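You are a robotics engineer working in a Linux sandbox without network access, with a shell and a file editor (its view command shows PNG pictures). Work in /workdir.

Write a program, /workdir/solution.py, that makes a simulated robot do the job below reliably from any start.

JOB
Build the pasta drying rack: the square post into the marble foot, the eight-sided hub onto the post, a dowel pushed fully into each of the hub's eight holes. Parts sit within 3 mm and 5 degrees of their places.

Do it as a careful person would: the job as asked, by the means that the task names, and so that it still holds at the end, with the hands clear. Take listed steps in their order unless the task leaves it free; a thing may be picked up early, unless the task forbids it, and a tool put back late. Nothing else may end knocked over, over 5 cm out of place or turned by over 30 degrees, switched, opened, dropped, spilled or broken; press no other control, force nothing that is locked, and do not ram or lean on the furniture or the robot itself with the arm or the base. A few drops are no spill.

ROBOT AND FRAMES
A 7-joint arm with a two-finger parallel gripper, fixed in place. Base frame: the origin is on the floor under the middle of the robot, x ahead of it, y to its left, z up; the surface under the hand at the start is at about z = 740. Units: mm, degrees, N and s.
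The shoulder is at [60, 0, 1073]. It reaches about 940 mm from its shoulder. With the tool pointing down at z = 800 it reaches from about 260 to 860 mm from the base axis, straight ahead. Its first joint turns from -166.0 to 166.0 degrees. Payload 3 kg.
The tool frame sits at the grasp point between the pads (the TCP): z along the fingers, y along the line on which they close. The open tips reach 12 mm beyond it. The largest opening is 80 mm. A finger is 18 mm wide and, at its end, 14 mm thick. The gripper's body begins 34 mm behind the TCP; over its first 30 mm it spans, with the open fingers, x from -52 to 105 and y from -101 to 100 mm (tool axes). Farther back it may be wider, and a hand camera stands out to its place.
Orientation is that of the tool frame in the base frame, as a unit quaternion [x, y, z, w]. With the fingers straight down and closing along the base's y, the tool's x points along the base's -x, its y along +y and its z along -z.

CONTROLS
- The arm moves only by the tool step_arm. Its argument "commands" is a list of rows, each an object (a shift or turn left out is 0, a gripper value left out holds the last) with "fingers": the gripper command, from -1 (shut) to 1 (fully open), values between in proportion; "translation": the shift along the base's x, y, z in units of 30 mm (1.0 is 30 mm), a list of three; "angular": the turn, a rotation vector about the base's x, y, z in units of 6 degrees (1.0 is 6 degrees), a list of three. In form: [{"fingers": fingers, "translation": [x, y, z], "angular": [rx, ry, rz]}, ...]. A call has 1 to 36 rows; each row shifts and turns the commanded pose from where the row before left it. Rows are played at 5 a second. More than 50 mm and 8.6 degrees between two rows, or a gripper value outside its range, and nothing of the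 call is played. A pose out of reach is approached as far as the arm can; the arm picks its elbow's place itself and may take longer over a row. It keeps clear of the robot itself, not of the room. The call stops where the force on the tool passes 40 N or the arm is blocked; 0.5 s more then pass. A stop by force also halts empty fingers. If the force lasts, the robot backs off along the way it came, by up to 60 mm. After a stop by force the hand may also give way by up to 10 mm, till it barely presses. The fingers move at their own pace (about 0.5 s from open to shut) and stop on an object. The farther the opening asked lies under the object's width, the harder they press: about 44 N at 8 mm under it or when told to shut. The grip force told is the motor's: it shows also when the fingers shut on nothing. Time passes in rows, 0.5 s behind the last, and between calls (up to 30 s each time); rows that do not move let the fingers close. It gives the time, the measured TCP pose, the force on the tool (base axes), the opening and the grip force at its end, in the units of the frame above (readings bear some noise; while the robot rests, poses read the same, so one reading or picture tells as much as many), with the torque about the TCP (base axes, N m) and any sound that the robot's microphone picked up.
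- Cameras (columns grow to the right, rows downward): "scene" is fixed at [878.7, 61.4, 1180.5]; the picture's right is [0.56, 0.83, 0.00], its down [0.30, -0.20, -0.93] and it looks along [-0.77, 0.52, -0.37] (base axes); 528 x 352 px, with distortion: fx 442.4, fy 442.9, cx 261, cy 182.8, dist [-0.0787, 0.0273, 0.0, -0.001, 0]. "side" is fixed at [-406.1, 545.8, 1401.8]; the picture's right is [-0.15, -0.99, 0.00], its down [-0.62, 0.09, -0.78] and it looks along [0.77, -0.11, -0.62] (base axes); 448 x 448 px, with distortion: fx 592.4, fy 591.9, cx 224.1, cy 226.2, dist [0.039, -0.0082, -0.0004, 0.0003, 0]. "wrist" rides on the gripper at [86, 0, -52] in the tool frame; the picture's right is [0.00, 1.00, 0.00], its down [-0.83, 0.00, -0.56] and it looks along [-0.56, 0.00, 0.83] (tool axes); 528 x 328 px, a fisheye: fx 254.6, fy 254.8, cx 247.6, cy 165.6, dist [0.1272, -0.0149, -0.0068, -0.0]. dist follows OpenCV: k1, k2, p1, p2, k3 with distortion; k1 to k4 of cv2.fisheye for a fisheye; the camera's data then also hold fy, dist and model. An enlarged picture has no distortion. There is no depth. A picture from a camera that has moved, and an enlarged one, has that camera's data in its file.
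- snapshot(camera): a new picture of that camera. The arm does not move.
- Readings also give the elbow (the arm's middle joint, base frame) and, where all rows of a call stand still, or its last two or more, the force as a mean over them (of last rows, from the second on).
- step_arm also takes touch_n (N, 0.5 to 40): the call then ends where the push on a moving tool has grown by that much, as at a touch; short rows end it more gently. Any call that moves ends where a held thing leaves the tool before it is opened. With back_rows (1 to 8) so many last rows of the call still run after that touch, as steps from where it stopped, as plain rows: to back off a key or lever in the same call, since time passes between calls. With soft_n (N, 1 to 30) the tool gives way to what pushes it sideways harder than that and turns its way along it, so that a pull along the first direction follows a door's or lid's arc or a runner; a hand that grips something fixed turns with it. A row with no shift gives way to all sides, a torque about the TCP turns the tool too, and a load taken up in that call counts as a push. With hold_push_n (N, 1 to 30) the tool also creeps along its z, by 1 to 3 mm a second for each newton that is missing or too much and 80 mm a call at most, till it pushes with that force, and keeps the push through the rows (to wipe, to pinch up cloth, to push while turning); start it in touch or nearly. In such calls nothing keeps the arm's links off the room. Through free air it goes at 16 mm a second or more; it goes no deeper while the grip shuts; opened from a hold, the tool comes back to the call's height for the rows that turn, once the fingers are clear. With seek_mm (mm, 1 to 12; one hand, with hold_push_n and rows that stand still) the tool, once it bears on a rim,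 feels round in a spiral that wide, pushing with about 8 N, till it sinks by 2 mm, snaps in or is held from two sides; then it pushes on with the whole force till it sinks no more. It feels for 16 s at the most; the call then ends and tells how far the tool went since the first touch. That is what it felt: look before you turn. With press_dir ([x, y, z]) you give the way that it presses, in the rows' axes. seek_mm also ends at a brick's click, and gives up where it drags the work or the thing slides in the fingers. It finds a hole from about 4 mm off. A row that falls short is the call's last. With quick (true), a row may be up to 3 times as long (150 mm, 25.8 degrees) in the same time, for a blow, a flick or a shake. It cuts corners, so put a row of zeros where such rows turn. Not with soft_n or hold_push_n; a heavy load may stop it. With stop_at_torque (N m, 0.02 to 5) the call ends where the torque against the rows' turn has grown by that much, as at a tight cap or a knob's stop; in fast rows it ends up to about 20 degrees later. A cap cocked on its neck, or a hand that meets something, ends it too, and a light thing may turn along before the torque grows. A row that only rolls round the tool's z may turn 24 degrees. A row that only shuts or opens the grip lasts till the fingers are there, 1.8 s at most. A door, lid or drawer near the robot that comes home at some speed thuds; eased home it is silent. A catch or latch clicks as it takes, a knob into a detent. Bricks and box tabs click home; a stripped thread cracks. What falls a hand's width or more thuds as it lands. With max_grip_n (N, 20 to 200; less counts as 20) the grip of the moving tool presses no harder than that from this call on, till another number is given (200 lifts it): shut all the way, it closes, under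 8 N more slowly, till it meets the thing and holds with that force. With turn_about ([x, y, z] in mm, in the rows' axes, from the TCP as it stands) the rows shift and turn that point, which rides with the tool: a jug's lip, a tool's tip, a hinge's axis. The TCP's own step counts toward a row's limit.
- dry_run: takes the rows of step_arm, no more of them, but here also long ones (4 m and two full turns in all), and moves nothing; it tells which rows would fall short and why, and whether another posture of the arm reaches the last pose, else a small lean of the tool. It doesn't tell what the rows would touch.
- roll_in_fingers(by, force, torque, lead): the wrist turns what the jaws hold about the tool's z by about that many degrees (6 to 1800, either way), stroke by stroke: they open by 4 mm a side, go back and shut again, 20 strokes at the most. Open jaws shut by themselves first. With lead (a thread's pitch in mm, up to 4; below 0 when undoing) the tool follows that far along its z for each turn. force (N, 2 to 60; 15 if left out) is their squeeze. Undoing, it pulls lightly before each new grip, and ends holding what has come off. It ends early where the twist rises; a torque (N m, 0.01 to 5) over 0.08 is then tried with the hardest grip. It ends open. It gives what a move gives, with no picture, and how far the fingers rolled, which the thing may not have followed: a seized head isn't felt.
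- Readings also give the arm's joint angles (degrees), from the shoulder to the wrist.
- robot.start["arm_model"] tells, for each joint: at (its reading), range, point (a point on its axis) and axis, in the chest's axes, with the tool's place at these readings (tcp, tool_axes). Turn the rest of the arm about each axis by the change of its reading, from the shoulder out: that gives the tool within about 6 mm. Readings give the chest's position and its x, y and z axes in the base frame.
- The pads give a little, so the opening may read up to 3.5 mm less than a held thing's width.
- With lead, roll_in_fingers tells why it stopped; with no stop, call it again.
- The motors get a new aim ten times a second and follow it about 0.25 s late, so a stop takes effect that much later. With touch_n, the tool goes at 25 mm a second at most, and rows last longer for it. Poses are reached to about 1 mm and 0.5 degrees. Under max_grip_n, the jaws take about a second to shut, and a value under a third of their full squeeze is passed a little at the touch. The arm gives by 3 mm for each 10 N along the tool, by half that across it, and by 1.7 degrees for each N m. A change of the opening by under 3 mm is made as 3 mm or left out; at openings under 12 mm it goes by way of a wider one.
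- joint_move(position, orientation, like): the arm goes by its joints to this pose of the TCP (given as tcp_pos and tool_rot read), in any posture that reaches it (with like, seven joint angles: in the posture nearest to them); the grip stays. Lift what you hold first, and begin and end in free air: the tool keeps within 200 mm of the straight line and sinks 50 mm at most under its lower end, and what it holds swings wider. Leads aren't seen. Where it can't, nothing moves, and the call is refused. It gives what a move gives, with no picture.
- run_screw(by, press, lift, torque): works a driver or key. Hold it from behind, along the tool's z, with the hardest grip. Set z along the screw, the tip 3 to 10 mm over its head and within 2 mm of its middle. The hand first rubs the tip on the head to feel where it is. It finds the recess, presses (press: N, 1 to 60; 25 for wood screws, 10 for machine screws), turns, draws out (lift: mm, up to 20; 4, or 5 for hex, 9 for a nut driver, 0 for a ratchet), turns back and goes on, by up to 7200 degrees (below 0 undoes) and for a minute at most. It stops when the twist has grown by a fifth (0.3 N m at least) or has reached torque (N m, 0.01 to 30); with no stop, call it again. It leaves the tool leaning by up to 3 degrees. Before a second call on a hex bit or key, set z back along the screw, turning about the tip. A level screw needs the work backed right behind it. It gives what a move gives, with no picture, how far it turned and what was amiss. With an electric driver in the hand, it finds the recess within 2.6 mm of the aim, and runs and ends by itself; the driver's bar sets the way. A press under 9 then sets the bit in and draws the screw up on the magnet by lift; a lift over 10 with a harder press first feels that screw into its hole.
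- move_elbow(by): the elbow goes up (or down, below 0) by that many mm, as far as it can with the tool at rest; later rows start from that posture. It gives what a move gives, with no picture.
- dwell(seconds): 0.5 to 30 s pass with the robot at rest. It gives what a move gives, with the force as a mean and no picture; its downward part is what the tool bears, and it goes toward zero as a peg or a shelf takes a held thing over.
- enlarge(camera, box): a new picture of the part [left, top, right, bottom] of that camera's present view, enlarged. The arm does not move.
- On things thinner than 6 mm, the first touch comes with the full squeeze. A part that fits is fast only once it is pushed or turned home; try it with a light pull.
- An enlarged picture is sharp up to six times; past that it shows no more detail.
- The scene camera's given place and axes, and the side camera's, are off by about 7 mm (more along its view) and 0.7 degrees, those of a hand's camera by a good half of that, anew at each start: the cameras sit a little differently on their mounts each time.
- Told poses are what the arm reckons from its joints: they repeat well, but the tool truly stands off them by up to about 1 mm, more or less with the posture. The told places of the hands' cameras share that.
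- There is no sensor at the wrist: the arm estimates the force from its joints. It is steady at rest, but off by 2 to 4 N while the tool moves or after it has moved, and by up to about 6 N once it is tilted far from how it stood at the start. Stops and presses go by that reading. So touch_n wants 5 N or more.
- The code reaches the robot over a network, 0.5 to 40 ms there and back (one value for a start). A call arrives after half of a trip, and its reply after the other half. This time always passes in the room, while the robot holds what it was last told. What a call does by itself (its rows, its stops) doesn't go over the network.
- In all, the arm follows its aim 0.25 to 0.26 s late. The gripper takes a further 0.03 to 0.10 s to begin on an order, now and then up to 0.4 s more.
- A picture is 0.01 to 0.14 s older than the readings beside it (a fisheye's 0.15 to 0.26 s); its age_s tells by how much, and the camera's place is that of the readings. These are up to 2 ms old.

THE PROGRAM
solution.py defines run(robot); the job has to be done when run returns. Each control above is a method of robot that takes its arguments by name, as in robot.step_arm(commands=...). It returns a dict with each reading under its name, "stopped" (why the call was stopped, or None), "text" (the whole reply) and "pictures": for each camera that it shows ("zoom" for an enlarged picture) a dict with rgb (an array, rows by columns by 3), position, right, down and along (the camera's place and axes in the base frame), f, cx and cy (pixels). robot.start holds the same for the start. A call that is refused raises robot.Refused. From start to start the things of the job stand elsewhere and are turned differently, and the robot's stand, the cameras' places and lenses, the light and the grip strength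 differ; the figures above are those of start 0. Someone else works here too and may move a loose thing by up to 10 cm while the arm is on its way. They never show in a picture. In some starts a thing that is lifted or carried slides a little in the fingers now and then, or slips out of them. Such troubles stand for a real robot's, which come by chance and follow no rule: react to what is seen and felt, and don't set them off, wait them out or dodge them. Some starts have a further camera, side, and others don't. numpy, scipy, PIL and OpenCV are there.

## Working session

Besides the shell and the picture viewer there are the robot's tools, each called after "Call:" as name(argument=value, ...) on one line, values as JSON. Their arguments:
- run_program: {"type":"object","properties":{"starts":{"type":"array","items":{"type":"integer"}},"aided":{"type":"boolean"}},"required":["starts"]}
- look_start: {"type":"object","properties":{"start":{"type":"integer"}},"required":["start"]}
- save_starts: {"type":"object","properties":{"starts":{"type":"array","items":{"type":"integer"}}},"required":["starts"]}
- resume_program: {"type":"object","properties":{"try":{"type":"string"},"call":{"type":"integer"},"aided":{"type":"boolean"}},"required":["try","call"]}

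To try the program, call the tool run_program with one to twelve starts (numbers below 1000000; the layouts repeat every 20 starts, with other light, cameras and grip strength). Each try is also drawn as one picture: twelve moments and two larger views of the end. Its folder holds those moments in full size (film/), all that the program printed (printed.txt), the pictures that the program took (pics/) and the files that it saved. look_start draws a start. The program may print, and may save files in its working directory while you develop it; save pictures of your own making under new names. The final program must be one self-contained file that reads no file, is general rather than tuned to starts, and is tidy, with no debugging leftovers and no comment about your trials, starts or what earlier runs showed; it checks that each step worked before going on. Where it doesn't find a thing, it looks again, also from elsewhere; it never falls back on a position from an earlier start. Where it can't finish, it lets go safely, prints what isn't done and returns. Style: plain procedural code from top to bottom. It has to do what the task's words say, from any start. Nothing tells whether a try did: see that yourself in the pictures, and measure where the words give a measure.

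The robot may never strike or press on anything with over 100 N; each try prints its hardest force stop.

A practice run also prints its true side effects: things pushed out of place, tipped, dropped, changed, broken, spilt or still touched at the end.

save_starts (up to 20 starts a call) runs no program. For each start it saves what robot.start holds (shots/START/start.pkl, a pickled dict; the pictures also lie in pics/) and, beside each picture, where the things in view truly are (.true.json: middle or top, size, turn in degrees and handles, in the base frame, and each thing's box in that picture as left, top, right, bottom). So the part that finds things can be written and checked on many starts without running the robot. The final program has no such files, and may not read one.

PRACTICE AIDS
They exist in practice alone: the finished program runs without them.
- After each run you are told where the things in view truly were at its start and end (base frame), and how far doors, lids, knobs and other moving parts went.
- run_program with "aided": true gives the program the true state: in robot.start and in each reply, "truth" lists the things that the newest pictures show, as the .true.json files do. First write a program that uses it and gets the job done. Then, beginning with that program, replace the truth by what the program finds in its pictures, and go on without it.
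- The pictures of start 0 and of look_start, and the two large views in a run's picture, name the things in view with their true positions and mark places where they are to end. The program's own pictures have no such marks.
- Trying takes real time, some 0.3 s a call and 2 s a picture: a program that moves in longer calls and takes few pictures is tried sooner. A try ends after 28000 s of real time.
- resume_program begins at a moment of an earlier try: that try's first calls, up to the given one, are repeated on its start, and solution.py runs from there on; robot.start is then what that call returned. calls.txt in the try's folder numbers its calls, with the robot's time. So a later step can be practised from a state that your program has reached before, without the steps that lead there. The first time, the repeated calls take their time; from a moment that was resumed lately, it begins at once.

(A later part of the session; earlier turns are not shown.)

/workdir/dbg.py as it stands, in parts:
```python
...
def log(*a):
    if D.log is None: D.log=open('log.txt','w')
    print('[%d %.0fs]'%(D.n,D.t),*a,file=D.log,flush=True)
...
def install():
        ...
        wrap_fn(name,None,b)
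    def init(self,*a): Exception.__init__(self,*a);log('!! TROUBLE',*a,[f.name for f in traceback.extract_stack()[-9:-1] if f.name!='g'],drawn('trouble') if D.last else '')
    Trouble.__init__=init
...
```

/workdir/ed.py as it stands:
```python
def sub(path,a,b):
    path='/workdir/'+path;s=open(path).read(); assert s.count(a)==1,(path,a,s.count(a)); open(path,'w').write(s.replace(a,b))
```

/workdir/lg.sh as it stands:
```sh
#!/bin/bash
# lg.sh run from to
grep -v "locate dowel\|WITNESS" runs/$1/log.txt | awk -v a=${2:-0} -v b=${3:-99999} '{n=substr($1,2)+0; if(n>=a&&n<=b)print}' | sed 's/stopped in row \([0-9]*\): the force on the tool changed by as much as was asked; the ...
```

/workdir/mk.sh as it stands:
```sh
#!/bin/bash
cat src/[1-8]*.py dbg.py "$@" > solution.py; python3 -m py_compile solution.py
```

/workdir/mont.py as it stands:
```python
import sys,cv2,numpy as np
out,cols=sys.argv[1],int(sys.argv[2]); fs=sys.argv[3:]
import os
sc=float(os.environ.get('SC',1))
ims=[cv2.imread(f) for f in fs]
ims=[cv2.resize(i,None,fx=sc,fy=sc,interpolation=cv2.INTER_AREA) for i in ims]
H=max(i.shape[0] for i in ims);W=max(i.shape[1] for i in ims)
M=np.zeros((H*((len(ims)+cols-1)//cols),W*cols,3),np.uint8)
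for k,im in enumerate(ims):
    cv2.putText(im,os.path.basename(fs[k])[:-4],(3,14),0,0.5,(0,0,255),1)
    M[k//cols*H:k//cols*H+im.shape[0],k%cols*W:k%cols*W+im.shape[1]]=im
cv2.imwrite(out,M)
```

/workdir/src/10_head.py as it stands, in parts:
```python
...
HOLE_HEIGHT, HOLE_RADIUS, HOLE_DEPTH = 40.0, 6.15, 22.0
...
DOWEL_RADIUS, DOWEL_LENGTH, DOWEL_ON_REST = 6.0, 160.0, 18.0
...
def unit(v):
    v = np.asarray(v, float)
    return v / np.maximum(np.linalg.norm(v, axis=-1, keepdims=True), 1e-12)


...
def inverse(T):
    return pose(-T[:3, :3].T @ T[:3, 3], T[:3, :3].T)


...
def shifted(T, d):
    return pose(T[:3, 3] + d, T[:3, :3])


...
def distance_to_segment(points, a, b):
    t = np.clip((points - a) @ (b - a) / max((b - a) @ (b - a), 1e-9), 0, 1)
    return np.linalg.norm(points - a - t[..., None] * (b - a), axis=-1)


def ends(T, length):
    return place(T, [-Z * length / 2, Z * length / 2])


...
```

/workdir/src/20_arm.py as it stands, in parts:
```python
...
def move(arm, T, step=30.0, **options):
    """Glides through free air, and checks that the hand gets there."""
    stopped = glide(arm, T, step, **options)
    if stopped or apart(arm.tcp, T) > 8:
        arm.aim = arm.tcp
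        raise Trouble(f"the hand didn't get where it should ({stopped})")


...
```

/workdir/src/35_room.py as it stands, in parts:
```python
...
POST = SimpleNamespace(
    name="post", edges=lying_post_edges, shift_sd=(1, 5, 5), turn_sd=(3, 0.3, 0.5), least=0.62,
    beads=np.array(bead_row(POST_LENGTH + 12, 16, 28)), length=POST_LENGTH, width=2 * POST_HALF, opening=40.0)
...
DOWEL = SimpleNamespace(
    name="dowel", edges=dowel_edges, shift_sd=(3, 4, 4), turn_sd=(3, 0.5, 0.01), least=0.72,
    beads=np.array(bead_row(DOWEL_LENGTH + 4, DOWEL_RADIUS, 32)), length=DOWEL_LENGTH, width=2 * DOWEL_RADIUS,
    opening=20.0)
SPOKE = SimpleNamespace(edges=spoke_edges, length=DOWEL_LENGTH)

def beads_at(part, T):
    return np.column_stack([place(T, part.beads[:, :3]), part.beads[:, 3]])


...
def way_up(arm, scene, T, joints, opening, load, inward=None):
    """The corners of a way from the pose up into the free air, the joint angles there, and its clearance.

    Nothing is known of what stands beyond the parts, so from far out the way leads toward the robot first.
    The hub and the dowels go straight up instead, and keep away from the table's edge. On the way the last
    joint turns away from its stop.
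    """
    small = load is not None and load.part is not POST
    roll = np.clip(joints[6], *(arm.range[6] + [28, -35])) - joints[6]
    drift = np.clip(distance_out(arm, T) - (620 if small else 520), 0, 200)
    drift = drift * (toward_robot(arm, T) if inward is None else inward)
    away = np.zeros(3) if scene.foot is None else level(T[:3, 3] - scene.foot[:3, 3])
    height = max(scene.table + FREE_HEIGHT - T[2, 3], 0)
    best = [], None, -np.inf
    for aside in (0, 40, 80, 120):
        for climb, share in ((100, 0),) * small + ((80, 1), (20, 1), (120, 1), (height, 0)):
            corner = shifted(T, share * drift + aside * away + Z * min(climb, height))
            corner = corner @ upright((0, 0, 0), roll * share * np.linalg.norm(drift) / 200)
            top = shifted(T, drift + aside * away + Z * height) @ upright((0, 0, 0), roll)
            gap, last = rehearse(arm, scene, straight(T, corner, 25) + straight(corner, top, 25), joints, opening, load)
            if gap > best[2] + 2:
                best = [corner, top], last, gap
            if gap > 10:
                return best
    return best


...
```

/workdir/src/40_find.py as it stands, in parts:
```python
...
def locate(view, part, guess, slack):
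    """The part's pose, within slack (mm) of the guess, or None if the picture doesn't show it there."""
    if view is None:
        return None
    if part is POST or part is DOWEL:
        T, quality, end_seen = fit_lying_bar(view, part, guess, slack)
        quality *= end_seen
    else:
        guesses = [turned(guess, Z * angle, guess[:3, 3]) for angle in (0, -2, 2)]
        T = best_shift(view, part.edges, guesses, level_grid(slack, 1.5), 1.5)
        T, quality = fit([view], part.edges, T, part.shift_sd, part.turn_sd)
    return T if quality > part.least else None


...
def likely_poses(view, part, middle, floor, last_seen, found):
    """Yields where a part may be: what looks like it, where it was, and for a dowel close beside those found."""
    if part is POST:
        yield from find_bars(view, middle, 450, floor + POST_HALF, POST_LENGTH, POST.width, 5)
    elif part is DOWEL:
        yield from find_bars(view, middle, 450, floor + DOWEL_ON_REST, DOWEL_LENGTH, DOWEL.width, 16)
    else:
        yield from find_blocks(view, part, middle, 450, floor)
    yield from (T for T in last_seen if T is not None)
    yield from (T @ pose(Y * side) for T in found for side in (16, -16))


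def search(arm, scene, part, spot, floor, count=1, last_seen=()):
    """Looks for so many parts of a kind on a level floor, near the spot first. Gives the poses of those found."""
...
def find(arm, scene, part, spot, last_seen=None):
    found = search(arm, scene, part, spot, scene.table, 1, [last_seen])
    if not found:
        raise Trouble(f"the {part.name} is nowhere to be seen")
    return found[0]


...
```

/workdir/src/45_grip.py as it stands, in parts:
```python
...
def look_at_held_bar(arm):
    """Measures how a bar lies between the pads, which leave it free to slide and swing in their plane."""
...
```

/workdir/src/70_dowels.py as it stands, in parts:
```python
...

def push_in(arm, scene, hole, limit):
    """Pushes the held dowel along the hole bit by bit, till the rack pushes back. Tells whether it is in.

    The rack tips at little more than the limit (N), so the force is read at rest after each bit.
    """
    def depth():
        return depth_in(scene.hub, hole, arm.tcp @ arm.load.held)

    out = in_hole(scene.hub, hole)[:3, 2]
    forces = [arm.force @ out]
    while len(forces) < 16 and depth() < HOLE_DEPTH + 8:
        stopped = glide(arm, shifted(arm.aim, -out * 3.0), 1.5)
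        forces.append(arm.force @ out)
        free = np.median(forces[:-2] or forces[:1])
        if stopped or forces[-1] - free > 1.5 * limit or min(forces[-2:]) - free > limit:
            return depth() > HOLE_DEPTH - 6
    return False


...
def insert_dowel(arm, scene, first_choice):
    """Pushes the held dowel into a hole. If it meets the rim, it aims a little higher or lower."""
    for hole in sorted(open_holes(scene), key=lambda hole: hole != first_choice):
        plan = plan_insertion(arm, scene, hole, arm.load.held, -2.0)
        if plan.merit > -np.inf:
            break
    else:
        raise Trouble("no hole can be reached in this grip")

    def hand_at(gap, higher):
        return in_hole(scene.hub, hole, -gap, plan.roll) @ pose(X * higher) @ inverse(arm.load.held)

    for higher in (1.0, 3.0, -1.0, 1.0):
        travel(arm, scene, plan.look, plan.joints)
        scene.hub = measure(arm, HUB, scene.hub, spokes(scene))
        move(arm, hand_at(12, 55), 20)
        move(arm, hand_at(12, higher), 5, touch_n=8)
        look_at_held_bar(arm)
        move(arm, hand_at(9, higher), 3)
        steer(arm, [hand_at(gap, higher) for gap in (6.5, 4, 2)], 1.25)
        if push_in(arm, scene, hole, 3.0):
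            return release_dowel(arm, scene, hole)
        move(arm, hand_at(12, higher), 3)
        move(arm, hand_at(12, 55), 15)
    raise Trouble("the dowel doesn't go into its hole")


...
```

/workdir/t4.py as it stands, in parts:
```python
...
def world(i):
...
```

View /workdir/tmp/m.png

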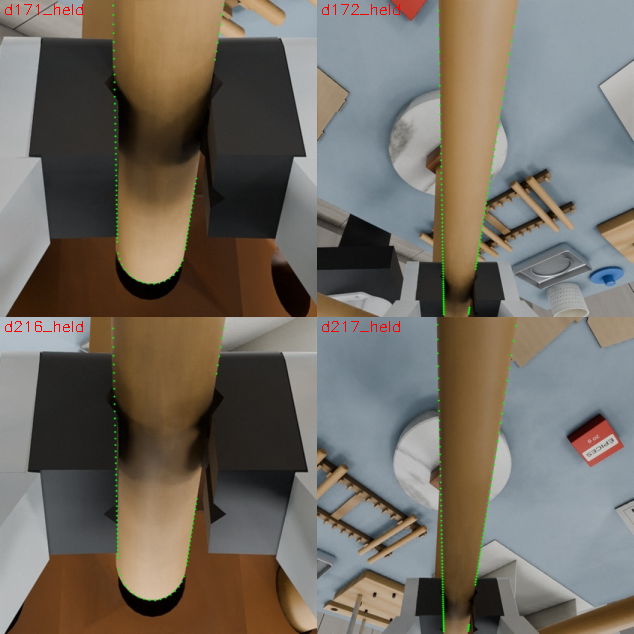

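```bash
cd /workdir; cat > t24.py <<'E'
import re,glob,numpy as np
rows=[]
for f in sorted(glob.glob('runs/0*_start*/log.txt')):
    run=f.split('/')[1]
    if int(run[:3])<15: continue
    first=True
    for l in open(f):
        if 'grasped' in l: first=True
        m=re.search(r'\[(\d+) .*in hand (\w+) tip \[(.*?)\] change \[(.*?)\] turn \[(.*?)\] op (\S+) q (\S+)',l)
        if m:
            tip,ch,tu=(np.array(m.group(i).split(),float) for i in(3,4,5))
            rows.append((run,int(m.group(1)),m.group(2),first,tip,ch,tu,float(m.group(7))));first=False
for r in rows:
    if r[2]=='hub' and (np.linalg.norm(r[5])>1.6 or np.linalg.norm(r[6])>2.5): print(*r[:4],*r[4:])
print()
cam=np.array([86,0,-52.])
al=[]
for r in rows:
    if r[2]=='dowel':
        ray=(r[4]-cam)*[1,0,1];ray/=np.linalg.norm(ray);a=r[5]@ray;p=r[5]@np.cross(ray,[0,1,0])
        if r[3] and r[4][0]<0: al.append(a)
        if abs(p)>1.3 or abs(r[6][1])>3 or abs(a)>4: print(*r[:4],r[4],'along %.1f perp %.1f turn %.1f q %.2f'%(a,p,r[6][1],r[7]))
al=np.array(al);print(len(al),al.mean(),al.std(),np.percentile(al,[1,5,50,95,99]))
E
python3 t24.py
```

```text
018_start1 161 dowel True [-54.22   0.14   3.98] along -0.7 perp 2.0 turn -3.1 q 0.97
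018_start1 328 dowel True [-53.59   0.5    6.69] along -2.2 perp 6.7 turn -8.9 q 0.97
018_start1 369 dowel True [-53.89  -0.85   4.93] along -0.7 perp 1.4 turn -1.0 q 0.92
018_start1 450 dowel True [-51.88  -0.11  12.23] along -2.1 perp 1.3 turn -1.4 q 0.93
018_start3 247 dowel True [-52.2    0.51  11.34] along -1.9 perp 1.3 turn -1.9 q 0.99
018_start3 452 dowel True [-7.453e+01  2.000e-02  6.040e+00] along 16.6 perp 14.6 turn -9.4 q 0.93
019_start12 207 dowel True [-53.62   0.54  -3.04] along -0.8 perp 1.4 turn -1.4 q -0.98
019_start12 330 dowel True [-51.24   0.65  10.06] along -3.0 perp 3.1 turn -3.6 q 0.94
019_start14 223 dowel True [-53.27   0.69  -3.26] along -0.9 perp 1.7 turn -2.3 q -0.94
019_start14 304 dowel True [-53.46   0.23  12.27] along -0.4 perp 1.3 turn -1.9 q 0.99
019_start14 383 dowel True [-53.54  -0.55  10.31] along -0.9 perp 3.1 turn -3.8 q 0.99
023_start12 248 dowel True [-52.16  -0.21  -7.78] along -3.7 perp 5.9 turn -9.5 q -0.94
023_start12 328 dowel False [-53.93  -0.23   8.7 ] along 7.9 perp -14.1 turn 17.5 q 0.89
023_start13 337 dowel True [-72.75   0.26 -21.16] along 0.0 perp 1.7 turn -0.2 q 1.00
023_start15 183 dowel True [50.49  0.67  0.83] along 2.3 perp 1.5 turn -0.2 q 0.82
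023_start15 265 dowel True [-79.22   1.21 -25.72] along 2.6 perp -3.7 turn 1.5 q 0.99
023_start15 305 dowel True [-50.94   0.94   9.24] along -4.0 perp 3.3 turn -5.8 q 0.95
023_start16 224 dowel True [-53.45  -0.53  11.67] along -1.0 perp 1.9 turn -9.4 q 0.99
023_start23 189 dowel True [-46.11  -0.62  10.92] along -7.5 perp -0.7 turn -1.2 q 0.90
023_start26 431 dowel True [-51.93   0.88  11.79] along -2.0 perp 1.7 turn -0.1 q 0.97
023_start9 313 dowel True [-52.7    0.08  -3.07] along -1.0 perp 1.9 turn -1.3 q -0.99
024_start22 266 dowel True [-75.46  -0.72 -28.11] along 0.1 perp -1.3 turn 0.4 q 0.97
024_start24 319 dowel True [-55.14   0.11  12.58] along 1.8 perp 1.9 turn -2.5 q 0.94
024_start24 476 dowel True [148.24   0.44  10.63] along 2.2 perp 5.8 turn -2.1 q 1.00
024_start25 558 dowel True [-53.09  -1.05  10.35] along -2.2 perp 2.8 turn -3.7 q 1.00
024_start25 600 dowel True [-52.51  -1.07  11.33] along -1.6 perp 2.2 turn -3.3 q 0.99
024_start25 682 dowel True [-52.46  -0.94   8.57] along -2.4 perp 4.2 turn -8.9 q 0.91
024_start30 394 dowel True [-57.65   0.81  15.69] along 4.6 perp 0.4 turn 0.3 q 0.90
024_start30 620 dowel True [-57.2    0.98  15.53] along 4.2 perp 0.2 turn 0.1 q 0.94
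024_start30 782 dowel False [-57.18   1.04  19.47] along 0.0 perp -2.0 turn 1.8 q 0.94
024_start30 805 dowel False [-57.39   1.06  17.76] along -0.6 perp 1.6 turn -2.2 q 0.94
024_start30 857 dowel False [-57.79   1.25  11.16] along -2.3 perp 6.2 turn -10.0 q -0.85
024_start30 859 dowel False [-60.     0.99  10.13] along 1.6 perp 1.8 turn -0.4 q 0.93
024_start30 959 dowel True [-59.67   1.02  16.41] along 6.4 perp 0.8 turn 0.5 q 0.90
224 -0.6457837554675471 1.7691685193677218 [-3.53028693 -2.58886724 -0.59837953  1.18375316  4.49676982]
```

```bash
cd /workdir; for f in runs/0*_start*/log.txt; do awk -v f=$f '/TEST DROP/{t=NR} /TROUBLE.*slipped/{ if(NR-t>3) print f, $0}' $f; done | sed 's/runs.//; s/.log.txt//; s/!! TROUBLE//' | cut -c1-170; ls -d runs/0*_start* | wc -l; grep -h "STOPPED" runs/02*_start*/log.txt | grep -i "left\|slip\|lost" | cut -c1-330 | head -20
```

```text
018_start3 [61 81s]  the post slipped out of the fingers ['run', 'build', 'pick_post', 'move', 'glide', 'note']
019_start18 [221 323s]  the dowel slipped out of the fingers ['build', 'pick_dowel', 'rise', 'move', 'glide', 'note'] q 0.95 d063 d064
023_start12 [367 537s]  the dowel slipped out of the fingers ['run', 'run', 'build', 'insert_dowel', 'travel', 'jump', 'note'] q 0.11 d104 d105
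023_start18 [96 145s]  the hub slipped out of the fingers ['build', 'pick_hub', 'move', 'glide', 'note'] q 0.85 d028
023_start21 [142 211s]  the dowel slipped out of the fingers ['build', 'pick_dowel', 'rise', 'move', 'glide', 'note'] q 0.95 d041 d042
023_start9 [59 81s]  the post slipped out of the fingers ['run', 'build', 'pick_post', 'move', 'glide', 'note'] q 0.98 d024 d025
024_start24 [395 598s]  the dowel slipped out of the fingers ['pick_dowel', 'rise', 'move', 'glide', 'glide', 'note'] q 0.94 d088 d089
024_start25 [78 78s]  the post slipped out of the fingers ['pick_post', 'rise', 'move', 'glide', 'glide', 'note'] q -0.94 d043 d044
024_start30 [130 191s]  the dowel slipped out of the fingers ['build', 'pick_dowel', 'move', 'glide', 'glide', 'note'] q 0.94 d041 d042
55
[367 537s]    STOPPED joint_move {'position': [191.54804025299245, 533.2937408258953, 1139.951176095005], 'orientation': [-0.22344876103766692, 0.9746284419955158, -0.011221608883994594, 0.006642795961016729], 'like': [76.53006558621834, -1.5659292416717372, 0.005878878268547198, 109.97239056918777, -1.3155698950418426, 72.41285
[96 145s]    STOPPED step_arm {} stopped in row 8: the held thing left the tool; the commanded pose is now the measured one F [-2.1, -0.6, 0.1] tcp [276.9, 511.8, 880.0]
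[142 211s]    STOPPED step_arm {} stopped in row 6: the held thing left the tool; the commanded pose is now the measured one F [-0.1, 0.0, 0.8] tcp [533.8, 388.7, 855.3]
[59 81s]    STOPPED step_arm {'touch_n': 12} stopped in row 10: the held thing left the tool; the commanded pose is now the measured one F [-1.4, -1.2, -0.5] tcp [549.9, 682.7, 805.4]
[395 598s]    STOPPED step_arm {} stopped in row 4: the held thing left the tool; the commanded pose is now the measured one F [0.7, 0.5, -1.1] tcp [375.7, 330.2, 847.3]
[78 78s]    STOPPED step_arm {} stopped in row 4: the held thing left the tool; the commanded pose is now the measured one F [1.7, 0.7, -0.6] tcp [339.3, 655.2, 838.5]
[130 191s]    STOPPED step_arm {} stopped in row 6: the held thing left the tool; the commanded pose is now the measured one F [-0.2, 1.1, 0.5] tcp [469.5, 478.1, 804.8]
```

```bash
cd /workdir; W=200 ./lg.sh 024_start20 60 130 | grep -v jump | head -50; R=runs/024_start20; ls $R/pics | sed -n '40,70p' | tr '\n' ' '
```

```text
[61 47s]   loose [([312.0, 416.0, 758.0], 128), ([447.0, 520.0, 758.0], 127), ([285.0, 395.0, 758.0], 128), ([420.0, 499.0, 758.0], 128), ([258.0, 374.0, 758.0], 128), ([393.0, 478.0, 758.0], 128), ([
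[61 47s]   true  [([260.0, 375.0, 758.0], 128.0, 90), ([287.0, 395.0, 758.0], 128.0, 90), ([313.0, 416.0, 758.0], 128.0, 90), ([340.0, 437.0, 758.0], 128.0, 90), ([367.0, 458.0, 758.0], 128.0, 90), ([
[61 47s] == pick_post cpu 6
[61 47s]   plan grip [400.7 686.6 759.8] z[0.041, 0.033, -0.999] x129.5 held [-45.   0.   9.] z[-1.0, 0.0, 0.0] x180.0 q [ 77.  42. -12.  95.   9.  41. 112.] merit 6
[69 75s]   close_in [429.7 653.4 751.5] z[-0.635, 0.772, -0.002] x-147.1 moved [0.  1.2 0.6] q 0.94 d040 d041 TRUE  post [430.0, 653.0, 752.0] yaw -49.0 tilt 90
[74 82s]   grasped post miss [ 0.34 -0.42  1.46] [ 0.51  0.09 -0.01] op 23.7 F [0.35 0.33 0.44] q [ 69.  63.  -8.  67.   8.  47. 111.]
[77 85s]   in hand post tip [-164.33    0.69    9.38] change [0.2  0.69 0.22] turn [0.59 0.07 0.05] op 23.7 q 0.89 d042 d043 roll -3 [430.4 654.1 791.1] z[0.634, -0.773, 0.009] x-150.6 TRUE  post [430
[78 87s]   TEST DROP post at [288. 594. 858.]
[80 90s] !! TROUBLE the post slipped out of the fingers ['run', 'build', 'pick_post', 'rise', 'move', 'glide', 'note'] q 0.89 d044 d045
[80 90s] == survey cpu 14
[86 103s]   locate foot [234.3 616.2 739.7] z[0.0, -0.0, 1.0] x50.4 moved [ 0.6 -1.6  3.9] q 0.84 d046 TRUE  foot [235.0, 616.0, 767.0] yaw -130.0 tilt 0
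[88 103s]   locate post None  q -0.35 d047 TRUE  post [350.0, 605.0, 780.0] yaw 13.0 tilt 92
[89 103s]   locate post None  q 0.00 d048 TRUE  rest [355.0, 448.0, 749.0] yaw -52.0 tilt 0
[90 103s]   locate post None  q 0.00 d049 TRUE  rest [355.0, 448.0, 749.0] yaw -52.0 tilt 0
[91 103s]   locate post None  q -0.22 d050 TRUE dowel [314.0, 416.0, 758.0] yaw 38.0 tilt 90
[92 103s]   locate post None  q -0.25 d051 TRUE dowel [260.0, 375.0, 758.0] yaw 38.0 tilt 90
[95 106s]   locate post None  q -0.39 d052 TRUE  post [350.0, 605.0, 780.0] yaw 13.0 tilt 92
[96 106s]   locate post None  q 0.48 d053 TRUE dowel [450.0, 521.0, 758.0] yaw 38.0 tilt 90
[97 106s]   locate post None  q 0.00 d054 TRUE  rest [355.0, 448.0, 749.0] yaw -52.0 tilt 0
[98 106s]   locate post None  q -0.00 d055 TRUE dowel [341.0, 437.0, 758.0] yaw 38.0 tilt 90
[99 106s]   locate post None  q -0.13 d056 TRUE dowel [314.0, 416.0, 758.0] yaw 38.0 tilt 90
[104 113s]   locate post None  q 0.38 d057 TRUE  post [350.0, 605.0, 780.0] yaw 13.0 tilt 92
[105 113s]   locate post None  q -0.00 d058 TRUE dowel [341.0, 437.0, 758.0] yaw 38.0 tilt 90
[106 113s]   locate post None  q 0.00 d059 TRUE dowel [341.0, 437.0, 758.0] yaw 38.0 tilt 90
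[107 113s]   locate post None  q -0.36 d060 TRUE dowel [314.0, 416.0, 758.0] yaw 38.0 tilt 90
[108 113s]   locate post None  q -0.33 d061 TRUE dowel [287.0, 396.0, 758.0] yaw 38.0 tilt 90
[113 118s]   locate post None  q -0.38 d062 TRUE  post [350.0, 605.0, 780.0] yaw 13.0 tilt 92
[114 118s]   locate post None  q 0.00 d063 TRUE dowel [341.0, 437.0, 758.0] yaw 38.0 tilt 90
[115 118s]   locate post None  q 0.48 d064 TRUE dowel [314.0, 416.0, 758.0] yaw 38.0 tilt 90
[116 118s]   locate post None  q -0.36 d065 TRUE dowel [287.0, 396.0, 758.0] yaw 38.0 tilt 90
[117 118s]   locate post None  q -0.35 d066 TRUE dowel [260.0, 375.0, 758.0] yaw 38.0 tilt 90
[121 122s]   locate post None  q -0.52 d067 TRUE  post [350.0, 605.0, 780.0] yaw 13.0 tilt 92
[122 122s]   locate post None  q 0.00 d068 TRUE dowel [314.0, 416.0, 758.0] yaw 38.0 tilt 90
[123 122s]   locate post None  q 0.00 d069 TRUE dowel [341.0, 437.0, 758.0] yaw 38.0 tilt 90
[124 122s]   locate post None  q -0.40 d070 TRUE dowel [314.0, 416.0, 758.0] yaw 38.0 tilt 90
[125 122s]   locate post None  q -0.12 d071 TRUE dowel [287.0, 396.0, 758.0] yaw 38.0 tilt 90
[129 131s] !! TROUBLE the post is nowhere to be seen ['_run_code', 'survey', 'find'] q -0.12 d073
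[129 131s] == survey cpu 20
039_zoom.png 040_zoom.json 040_zoom.png 041_zoom.json 041_zoom.png 042_zoom.json 042_zoom.png 043_zoom.json 043_zoom.png 044_zoom.json 044_zoom.png 045_zoom.json 045_zoom.png 046_zoom.json 046_zoom.png 047_zoom.json 047_zoom.png 048_zoom.json 048_zoom.png 049_zoom.json 049_zoom.png 050_zoom.json 050_zoom.png 051_zoom.json 051_zoom.png 052_zoom.json 052_zoom.png 053_zoom.json 053_zoom.png 054_zoom.json 054_zoom.png 
```

```bash
cd /workdir; cat t4.py | head -60; echo ----; cat t7.py; echo ---; cat off.py; cat lib.py; cat ed.py
```

```text
from lib import *
from rect import truth
import time,sys
U=np.array([1,1,0])/2**.5;V=np.array([-1,1,0])/2**.5
pans={4:(590,-230),8:(490,-285),9:(638,-235),10:(540,-235),14:(590,-185),18:(635,-188),19:(637,-280)}
def world(i):
    st=pickle.load(open(f'shots/{i}/start.pkl','rb'));arm=connect(SimpleNamespace(start=st));t=truth(i)
    if 'whey pan' in t: o=np.array(t['whey pan'][0]['centre']);pu,pv=o@U,o@V
    else: pu,pv=pans[i]
    f,p,h=(t[n][0] for n in('marble foot','square post','eight-sided hub'))
    scene=SimpleNamespace(table=740.,foot=upright(f['centre'][:2]+[740],f['yaw']),hub=upright(h['centre'][:2]+[740],h['yaw']),post=pose(p['centre'],axes(heading(p['yaw']),Z)),loose=[pose(d['centre'],axes(heading(d['yaw']+90),Z)) for d in t['dowel']],filled=[])
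    card=[[u,139+.571*(z-740),z] for u in range(263,480,12) for z in range(740,1002,9)]+[[345,v,z] for z in range(740,940,10) for v in np.arange(139+.571*(z-740),315-.3*(z-740),10)]+[[172,-15,z] for z in range(740,966,8)]
    card=np.array([np.r_[(pu+u)*U+(pv+v)*V+Z*z,1] for u,v,z in card])
    return arm,scene,card,pu,pv
def cardgap(arm,scene,card,path,joints,op,load=None):
    g=1e9
    for T in path:
        joints=solve(arm,T,joints)
        if joints is None: return -999
        g=min(g,hand_clearance(T,op,load,card,0),arm_clearance(arm,joints,card,0))
    return round(g)
if __name__=='__main__':
  for i in range(20):
    arm,scene,card,pu,pv=world(i);t0=time.time()
    try: grip,joints,held,inward=plan_post_grip(arm,scene)
    except Trouble as e: print(i,e);continue
    H=backed(grip,80)
    corners,_,gap=way_up(arm,scene,H,joints,36,None,inward)
    g1=cardgap(arm,scene,card,straight(grip,H,20)+straight(H,corners[0],20)+straight(*corners,20),joints,36)
    post=scene.post;scene.post=None;load=SimpleNamespace(part=POST,held=held)
    L=shifted(grip,Z*70);c2,_,gap2=way_up(arm,scene,L,joints,24,load,inward)
    g2=cardgap(arm,scene,card,straight(grip,L,20)+straight(L,c2[0],20)+straight(*c2,20),joints,24,load)
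    k,q=plan_standing(arm,scene,held);low=in_socket(scene.foot,k,49)@inverse(held)
    print(i,'lean %.0f tilt %.0f len %.0f depth %.1f'%(np.degrees(np.arcsin(abs(grip[2,1])))/1,np.degrees(np.arcsin(held[2,2])),120-inverse(held)[2,3],place(held,Z*inverse(held)[2,3])[2]),'tail v%+d'%np.sign(grip[:3,0]@V),'v %.0f'%(grip[:3,3]@V-pv),'stretch %.0f'%stretch_left(arm,grip),'gaps %.0f %.0f card'%(gap,gap2),g1,g2,'stand',q.round(),'dir %.0f'%wrap(azimuth(low[:3,2])-azimuth(-toward_robot(arm,low))),cardgap(arm,scene,card,[shifted(low,Z*z) for z in range(0,300,30)],q,24),'%.1fs'%(time.time()-t0))
----
from t4 import *
import multiprocessing as mp
def one(i):
    arm,scene,card,pu,pv=world(i);t0=time.time();scene.filled={};scene.tried=[]
    try: p=plan_post_grip(arm,scene)
    except Trouble as e: return '%d %s'%(i,e)
    dt=time.time()-t0
    corners,hj,gap=way_up(arm,scene,p.path[0],p.joints,40,None,p.inward)
    g1=cardgap(arm,scene,card,straight(p.path[0],p.path[1],10)+straight(p.path[1],p.path[2],10),p.joints,40)
    g0=cardgap(arm,scene,card,straight(p.path[0],corners[0],20)+straight(*corners,20),p.joints,40)
    own=hand_clearance(p.grip,40,None,obstacles(scene,scene.post),740)
    scene.post=None;load=SimpleNamespace(part=POST,held=p.held);grip=p.grip;held=p.held
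    L=shifted(grip,Z*40);c2,hj2,gap2=way_up(arm,scene,L,p.joints,24,load,p.inward)
    g2=cardgap(arm,scene,card,straight(grip,L,10)+straight(L,c2[0],10)+straight(*c2,20),p.joints,24,load)
    k,q=plan_standing(arm,scene,held);low=in_socket(scene.foot,k)@inverse(held)
    return ' '.join(map(str,(i,'lean %.0f tilt %.0f len %.0f depth %.0f'%(np.degrees(np.arcsin(abs(grip[2,1]))),np.degrees(np.arcsin(held[2,2])),120-inverse(held)[2,3],place(held,Z*inverse(held)[2,3])[2]),'tail %+d'%np.sign(grip[:3,0]@V),'v %.0f'%(grip[:3,3]@V-pv),'stretch %.0f'%stretch_left(arm,grip),'own %.1f up %.0f %.0f card'%(own,gap,gap2),g0,g1,g2,'q',p.joints.round(),'hi',hj.round(),hj2.round(),'stand',q.round(),'dir %.0f'%wrap(azimuth(low[:3,2])-azimuth(-toward_robot(arm,low))),cardgap(arm,scene,card,[shifted(low,Z*z) for z in range(0,300,30)],q,24),'%.1fs'%dt)))
if __name__=='__main__':
    with mp.Pool(2) as p:
        for s in p.map(one,range(20)): print(s)
---
from lib import *
import json,glob
_c={}
def pics(run):
    if run not in _c: _c[run]={f:cv2.resize(cv2.imread(f),(24,24),interpolation=cv2.INTER_AREA).astype(float) for f in sorted(glob.glob(f'runs/{run}/pics/*.png'))}
    return _c[run]
def getview(run,n,arm,load=False):
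    d=cv2.resize(cv2.imread(glob.glob(f'runs/{run}/d{n:03d}_*.jpg')[0]),(24,24),interpolation=cv2.INTER_AREA).astype(float)
    f=min(pics(run),key=lambda f:abs(pics(run)[f]-d).mean())
    p=json.load(open(f[:-4]+'.json'));p['rgb']=cv2.imread(f)[...,::-1]
    return hand_view(arm,p)
def picview(run,name,arm):
    f=f'runs/{run}/pics/{name}.png';p=json.load(open(f[:-4]+'.json'));p['rgb']=cv2.imread(f)[...,::-1]
    return hand_view(arm,p)
import glob
exec(''.join(open(f).read() for f in sorted(glob.glob('/workdir/src/[1-8]*.py')))+open('/workdir/dbg.py').read())
D.dir='tmp/o/'
def sub(path,a,b):
    path='/workdir/'+path;s=open(path).read(); assert s.count(a)==1,(path,a,s.count(a)); open(path,'w').write(s.replace(a,b))
```

```bash
cd /workdir; cp -r src old/src_024; python3 t7.py | sed 's/ q \[.*stand/ stand/' | cut -c1-150; python3 - <<'E'
from ed import sub
sub('src/35_room.py','''    Nothing is known of what stands beyond the parts, so from far out the way leads toward the robot first.
    The hub and the dowels go straight up instead, and keep away from the table's edge. On the way the last
    joint turns away from its stop.
    """
    small = load is not None and load.part is not POST
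''','''    Nothing is known of what stands beyond the parts, so from far out the way leads toward the robot. What the
    hand holds is first lifted straight up, clear of the things on the table, and the hub and the dowels keep
    away from the table's edge. On the way the last joint turns away from its stop.
    """
    small = load is not None and load.part is not POST
''')
sub('src/35_room.py','((100, 0),) * small + ','((100, 0),) * bool(load) + ')
E
echo; python3 t7.py | sed 's/ q \[.*stand/ stand/' | cut -c1-150
```

```text
0 lean 6 tilt 0 len 165 depth 9 tail +1 v 333 stretch 51 own 5.5 up 46 31 card 64 9 5 stand [ 36.  28.  21. 113.  88.  79.  41.] dir 67 93 7.4s
1 lean 12 tilt 0 len 150 depth 12 tail -1 v 355 stretch 16 own 4.5 up 42 24 card 89 33 26 stand [21. 44. 21. 89. 76. 84. 50.] dir 77 77 0.5s
2 lean 6 tilt 0 len 135 depth 9 tail -1 v 369 stretch 16 own 5.5 up 30 24 card 102 36 32 stand [ 56.  31.   0. 110. 105.  78.  38.] dir 56 103 1.1s
3 lean 6 tilt 0 len 150 depth 9 tail +1 v 405 stretch 24 own 5.5 up 38 25 card 119 56 52 stand [  85.   19.   -1.  126. -126.   67.  -28.] dir -37 258
4 lean 0 tilt 20 len 183 depth 8 tail +1 v 354 stretch 44 own 6.1 up 53 24 card 135 71 58 stand [ 39.  27.  14. 100.  64.  80.  55.] dir 82 108 2.4s
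5 lean 6 tilt 0 len 120 depth 9 tail -1 v 400 stretch 17 own 5.5 up 33 34 card 114 48 45 stand [  86.   21.   -5.  127. -138.   64.  -19.] dir -28 245
6 lean 6 tilt 0 len 120 depth 9 tail -1 v 332 stretch 38 own 5.5 up 45 40 card 66 11 7 stand [ 22.  33.  21. 112.  83.  82.  38.] dir 71 112 1.0s
7 lean 3 tilt 10 len 137 depth 9 tail +1 v 321 stretch 17 own 5.7 up 48 17 card 76 14 11 stand [ 32.  30.  23. 108.  85.  66.  44.] dir 62 90 2.3s
8 lean 0 tilt 20 len 123 depth 8 tail +1 v 323 stretch 126 own 6.1 up 58 20 card 85 32 19 stand [ 30.  20.  13. 119.  66.  78.  43.] dir 81 67 1.8s
9 lean 15 tilt 0 len 150 depth 15 tail -1 v 328 stretch 6 own 6.1 up 56 29 card 65 12 5 stand [  72.   22.   -4.  120. -150.   54.  -17.] dir -19 210 
10 lean 6 tilt 0 len 120 depth 9 tail -1 v 390 stretch 75 own 5.5 up 32 26 card 104 39 35 stand [ 27.  31.  21. 115.  86.  80.  36.] dir 68 89 1.2s
11 lean 6 tilt 0 len 120 depth 9 tail -1 v 356 stretch 87 own 5.5 up 49 42 card 70 5 3 stand [ 39.  25.  19. 124.  91.  80.  32.] dir 63 105 1.0s
12 lean 9 tilt 0 len 120 depth 12 tail -1 v 396 stretch 17 own 6.7 up 32 22 card 115 49 45 stand [ 60.  29.   0. 115. 117.  71.  32.] dir 45 122 0.6s
13 lean 15 tilt 0 len 135 depth 15 tail -1 v 354 stretch 7 own 2.1 up 46 25 card 85 29 20 stand [29. 49. 22. 83. 73. 84. 52.] dir 78 70 0.4s
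14 lean 6 tilt 0 len 165 depth 9 tail +1 v 384 stretch 21 own 5.5 up 40 17 card 98 34 31 stand [  78.   18.   -1.  124. -136.   60.  -26.] dir -29 212
15 lean 18 tilt 0 len 195 depth 15 tail -1 v 317 stretch 11 own 4.3 up 54 29 card 75 25 23 stand [  72.   19.   -2.  116. -159.   47.  -15.] dir -13 2
16 lean 3 tilt 10 len 137 depth 9 tail +1 v 340 stretch 53 own 5.7 up 58 24 card 82 15 8 stand [ 38.  34.  16. 101.  67.  86.  47.] dir 84 67 5.3s
17 lean 6 tilt 0 len 120 depth 9 tail -1 v 344 stretch 36 own 5.5 up 42 27 card 82 27 23 stand [ 26.  29.  21. 118.  89.  79.  34.] dir 65 139 0.8s
18 lean 12 tilt 0 len 120 depth 12 tail -1 v 350 stretch 6 own 4.1 up 54 16 card 89 31 23 stand [51. 43. -1. 91. 98. 83. 45.] dir 64 76 0.5s
19 lean 12 tilt 0 len 165 depth 12 tail +1 v 369 stretch 12 own 4.1 up 45 19 card 94 30 23 stand [  68.   19.   -4.  121. -151.   53.  -17.] dir -18 2

0 lean 6 tilt 0 len 165 depth 9 tail +1 v 333 stretch 51 own 5.5 up 46 69 card 64 9 1 stand [ 36.  28.  21. 113.  88.  79.  41.] dir 67 93 7.4s
1 lean 12 tilt 0 len 150 depth 12 tail -1 v 355 stretch 16 own 4.5 up 42 49 card 89 33 18 stand [21. 44. 21. 89. 76. 84. 50.] dir 77 77 0.5s
2 lean 6 tilt 0 len 135 depth 9 tail -1 v 369 stretch 16 own 5.5 up 30 54 card 102 36 23 stand [ 56.  31.   0. 110. 105.  78.  38.] dir 56 103 1.1s
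3 lean 6 tilt 0 len 150 depth 9 tail +1 v 405 stretch 24 own 5.5 up 38 67 card 119 56 35 stand [  85.   19.   -1.  126. -126.   67.  -28.] dir -37 258
4 lean 0 tilt 20 len 183 depth 8 tail +1 v 354 stretch 44 own 6.1 up 53 53 card 135 71 42 stand [ 39.  27.  14. 100.  64.  80.  55.] dir 82 108 2.4s
5 lean 6 tilt 0 len 120 depth 9 tail -1 v 400 stretch 17 own 5.5 up 33 67 card 114 48 26 stand [  86.   21.   -5.  127. -138.   64.  -19.] dir -28 245
6 lean 6 tilt 0 len 120 depth 9 tail -1 v 332 stretch 38 own 5.5 up 45 71 card 66 11 2 stand [ 22.  33.  21. 112.  83.  82.  38.] dir 71 112 1.0s
7 lean 3 tilt 10 len 137 depth 9 tail +1 v 321 stretch 17 own 5.7 up 48 60 card 76 14 9 stand [ 32.  30.  23. 108.  85.  66.  44.] dir 62 90 2.3s
8 lean 0 tilt 20 len 123 depth 8 tail +1 v 323 stretch 126 own 6.1 up 58 45 card 85 32 -1 stand [ 30.  20.  13. 119.  66.  78.  43.] dir 81 67 2.1s
9 lean 15 tilt 0 len 150 depth 15 tail -1 v 328 stretch 6 own 6.1 up 56 67 card 65 12 5 stand [  72.   22.   -4.  120. -150.   54.  -17.] dir -19 210 
10 lean 6 tilt 0 len 120 depth 9 tail -1 v 390 stretch 75 own 5.5 up 32 55 card 104 39 17 stand [ 27.  31.  21. 115.  86.  80.  36.] dir 68 89 1.3s
11 lean 6 tilt 0 len 120 depth 9 tail -1 v 356 stretch 87 own 5.5 up 49 71 card 70 5 -1 stand [ 39.  25.  19. 124.  91.  80.  32.] dir 63 105 1.2s
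12 lean 9 tilt 0 len 120 depth 12 tail -1 v 396 stretch 17 own 6.7 up 32 53 card 115 49 28 stand [ 60.  29.   0. 115. 117.  71.  32.] dir 45 122 0.7s
13 lean 15 tilt 0 len 135 depth 15 tail -1 v 354 stretch 7 own 2.1 up 46 49 card 85 29 13 stand [29. 49. 22. 83. 73. 84. 52.] dir 78 70 0.4s
14 lean 6 tilt 0 len 165 depth 9 tail +1 v 384 stretch 21 own 5.5 up 40 55 card 98 34 8 stand [  78.   18.   -1.  124. -136.   60.  -26.] dir -29 212 
15 lean 18 tilt 0 len 195 depth 15 tail -1 v 317 stretch 11 own 4.3 up 54 62 card 75 25 -1 stand [  72.   19.   -2.  116. -159.   47.  -15.] dir -13 2
16 lean 3 tilt 10 len 137 depth 9 tail +1 v 340 stretch 53 own 5.7 up 58 71 card 82 15 1 stand [ 38.  34.  16. 101.  67.  86.  47.] dir 84 67 5.6s
17 lean 6 tilt 0 len 120 depth 9 tail -1 v 344 stretch 36 own 5.5 up 42 53 card 82 27 11 stand [ 26.  29.  21. 118.  89.  79.  34.] dir 65 139 0.9s
18 lean 12 tilt 0 len 120 depth 12 tail -1 v 350 stretch 6 own 4.1 up 54 45 card 89 31 18 stand [51. 43. -1. 91. 98. 83. 45.] dir 64 76 0.6s
19 lean 12 tilt 0 len 165 depth 12 tail +1 v 369 stretch 12 own 4.1 up 45 49 card 94 30 10 stand [  68.   19.   -4.  121. -151.   53.  -17.] dir -18 2
```

```bash
cd /workdir; python3 - <<'E'
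from ed import sub
sub('src/35_room.py','((100, 0),) * bool(load) + ','((100, 0 if small else 0.15),) * bool(load) + ')
E
python3 t7.py | sed 's/ q \[.*stand/ stand/' | cut -c1-150 | sed 's/.*v \([0-9]*\) stretch.*own/v \1 own/; s/stand.*//' | paste - - ; python3 - <<'E'
import sys;sys.argv=['x']
from t4 import *
for i in range(20):
    arm,scene,card,pu,pv=world(i)
    e=ends(scene.post,240)
    print(i,'foot gap %.0f'%(distance_to_segment(scene.foot[:3,3][None]+Z*12,*e)[0]-92),'dowel gap %.0f'%min(distance_to_segment(beads_at(DOWEL,T)[:,:3],*e).min()-18 for T in scene.loose),end=' | ')
E
```

```text
v 333 own 5.5 up 46 62 card 64 9 5 	v 355 own 4.5 up 42 43 card 89 33 26 
v 369 own 5.5 up 30 47 card 102 36 32 	v 405 own 5.5 up 38 59 card 119 56 43 
v 354 own 6.1 up 53 45 card 135 71 56 	v 400 own 5.5 up 33 59 card 114 48 37 
v 332 own 5.5 up 45 66 card 66 11 6 	v 321 own 5.7 up 48 52 card 76 14 11 
v 323 own 6.1 up 58 38 card 85 32 4 	v 328 own 6.1 up 56 62 card 65 12 5 
v 390 own 5.5 up 32 49 card 104 39 32 	v 356 own 5.5 up 49 66 card 70 5 1 
v 396 own 6.7 up 32 46 card 115 49 39 	v 354 own 2.1 up 46 44 card 85 29 20 
v 384 own 5.5 up 40 47 card 98 34 18 	v 317 own 4.3 up 54 57 card 75 25 -1 
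v 340 own 5.7 up 58 66 card 82 15 7 	v 344 own 5.5 up 42 45 card 82 27 16 
v 350 own 4.1 up 54 37 card 89 31 23 	v 369 own 4.1 up 45 43 card 94 30 23 
0 foot gap 79 dowel gap 52 | 1 foot gap 43 dowel gap 58 | 2 foot gap 45 dowel gap 76 | 3 foot gap 66 dowel gap 85 | 4 foot gap 32 dowel gap 50 | 5 foot gap 71 dowel gap 61 | 6 foot gap 87 dowel gap 88 | 7 foot gap 46 dowel gap 60 | 8 foot gap 24 dowel gap 55 | 9 foot gap 58 dowel gap 83 | 10 foot gap 51 dowel gap 60 | 11 foot gap 92 dowel gap 70 | 12 foot gap 43 dowel gap 78 | 13 foot gap 45 dowel gap 89 | 14 foot gap 39 dowel gap 73 | 15 foot gap 59 dowel gap 65 | 16 foot gap 66 dowel gap 82 | 17 foot gap 104 dowel gap 27 | 18 foot gap 24 dowel gap 56 | 19 foot gap 40 dowel gap 83 | 
```

```bash
cd /workdir; for sh in 0.25 0.35; do sed -i "s/0 if small else 0\.[0-9]*)/0 if small else $sh)/" src/35_room.py; python3 t7.py | sed 's/.*card [0-9-]* \([0-9-]*\) \([0-9-]*\) q.*/\1>\2/' | tr '\n' ' '; echo; done
```

```text
9>5 33>26 36>32 56>47 71>58 48>42 11>7 14>11 32>8 12>5 39>35 5>2 49>43 29>20 34>23 25>5 15>8 27>19 31>23 30>23 
9>5 33>26 36>32 56>50 71>58 48>44 11>7 14>11 32>11 12>5 39>35 5>3 49>44 29>20 34>26 25>12 15>8 27>23 31>23 30>23 
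```

```bash
cd /workdir; sed -i "s/0 if small else 0\.[0-9]*)/0 if small else 0.3)/" src/35_room.py; R=runs/024_start20; S=runs/024_start32; W=200 ./lg.sh 024_start32 66 111 | grep -v jump | head -12; SC=0.6 python3 mont.py tmp/m.png 3 $R/d047*.jpg $R/d052*.jpg $R/d057*.jpg $S/d030*.jpg $S/d031*.jpg $S/d032*.jpg
```

```text
[66 84s] !! TROUBLE the post slipped out of the fingers ['run', 'build', 'pick_post', 'rise', 'move', 'glide', 'note'] q -0.96 d028 d029
[66 84s] == survey cpu 6
[72 94s]   locate foot None  q 0.39 d030 TRUE dowel [469.0, 535.0, 758.0] yaw 37.0 tilt 90
[73 94s]   locate foot None  q 0.25 d031 TRUE d hub [179.0, 508.0, 779.0] yaw 120.0 tilt 0
[74 94s]   locate foot None  q 0.33 d032 TRUE dowel [387.0, 474.0, 758.0] yaw 37.0 tilt 90
[75 94s]   locate foot None  q 0.28 d033 TRUE  foot [261.0, 665.0, 767.0] yaw -153.0 tilt 0
[78 97s]   locate foot None  q 0.32 d034 TRUE  foot [261.0, 665.0, 767.0] yaw -153.0 tilt 0
[79 97s]   locate foot None  q 0.41 d035 TRUE  foot [261.0, 665.0, 767.0] yaw -153.0 tilt 0
[84 105s]   locate foot None  q 0.28 d036 TRUE dowel [360.0, 454.0, 758.0] yaw 37.0 tilt 90
[85 105s]   locate foot None  q 0.21 d037 TRUE  foot [261.0, 665.0, 767.0] yaw -153.0 tilt 0
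[86 105s]   locate foot None  q 0.29 d038 TRUE dowel [442.0, 514.0, 758.0] yaw 37.0 tilt 90
[87 105s]   locate foot None  q 0.41 d039 TRUE  wall [96.0, 730.0, 741.0] yaw None tilt None
```

View /workdir/tmp/m.png

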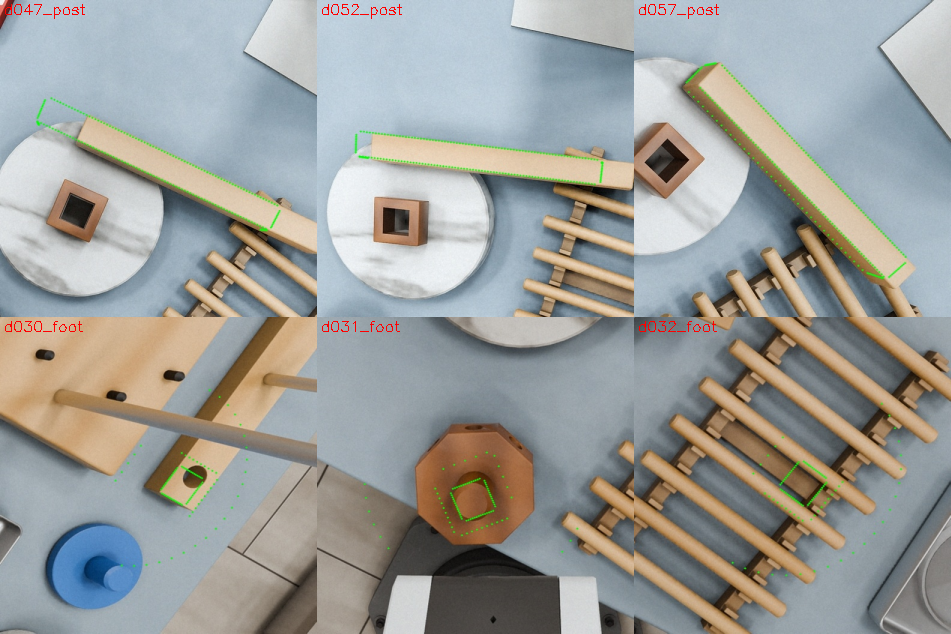

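```bash
cd /workdir; python3 - <<'E'
from ed import sub
sub('src/35_room.py','''SPOKE = SimpleNamespace(''','''PROPPED_POST = SimpleNamespace(**{**vars(POST), "shift_sd": (15, 5, 5), "turn_sd": (3, 8, 8)})
SPOKE = SimpleNamespace(''')
sub('src/35_room.py','''    hand holds is first lifted straight up, clear of the things on the table, and the hub and the dowels keep
    away from the table's edge. On the way the last joint turns away from its stop.''','''    hand holds is first lifted steeply, clear of the things on the table, and the hub and the dowels keep away
    from the table's edge. On the way the last joint turns away from its stop.''')
sub('src/40_find.py','''    if part is POST or part is DOWEL:''','''    if part.name in (POST.name, DOWEL.name):''')
sub('src/40_find.py','''    if part is POST:
        yield from''','''    if part.name == POST.name:
        yield from''')
sub('src/40_find.py','''    found = search(arm, scene, part, spot, scene.table, 1, [last_seen])
    if not found:''','''    found = search(arm, scene, part, spot, scene.table, 1, [last_seen])
    if not found and part is POST:
        found = search(arm, scene, PROPPED_POST, spot, scene.table + 20)
    if not found:''')
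sub('src/70_dowels.py','''def push_in(arm''','''def look_at_held_dowel(arm):
    """Measures the held dowel. Seen from behind, its tip's distance is unsure, so a small slide counts only in part."""
    before = arm.load.held
    look_at_held_bar(arm)
    held = arm.load.held
    ray = unit(ends(held, DOWEL_LENGTH)[0] - arm.mount[:3, 3])
    slide = (inverse(held) - inverse(before))[2, 3]
    if ray @ held[:3, 2] < -0.8 and abs(slide) < 9:
        arm.load.held = shifted(held, 0.75 * slide * ray / (ray @ held[:3, 2]))


def push_in(arm''')
sub('src/70_dowels.py','''        look_at_held_bar(arm)
        move(arm, hand_at(9''','''        look_at_held_dowel(arm)
        move(arm, hand_at(9''')
sub('src/70_dowels.py','len(forces) < 16 and depth() < HOLE_DEPTH + 8','len(forces) < 18 and depth() < HOLE_DEPTH + 14')
sub('src/70_dowels.py','return depth() > HOLE_DEPTH - 6','return depth() > HOLE_DEPTH - 4')
E
./mk.sh; mv drops.txt drops_off.txt; ls runs/024_start20/state* | head; echo 024_start20/state_0080_survey.pkl > resume.txt; sed -n '78,83p' runs/024_start20/calls.txt | cut -c1-150
```

```text
runs/024_start20/state_0000_survey.pkl
runs/024_start20/state_0061_pick_post.pkl
runs/024_start20/state_0080_survey.pkl
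runs/024_start20/state_0129_survey.pkl
runs/024_start20/state_0177_survey.pkl
runs/024_start20/state_0225_survey.pkl
runs/024_start20/state_0273_survey.pkl
runs/024_start20/state_0321_let_go.pkl
78 87.3 s step_arm
79 88.6 s step_arm
80 89.9 s step_arm
81 91.9 s step_arm
82 94.2 s step_arm
83 101.1 s joint_move
```

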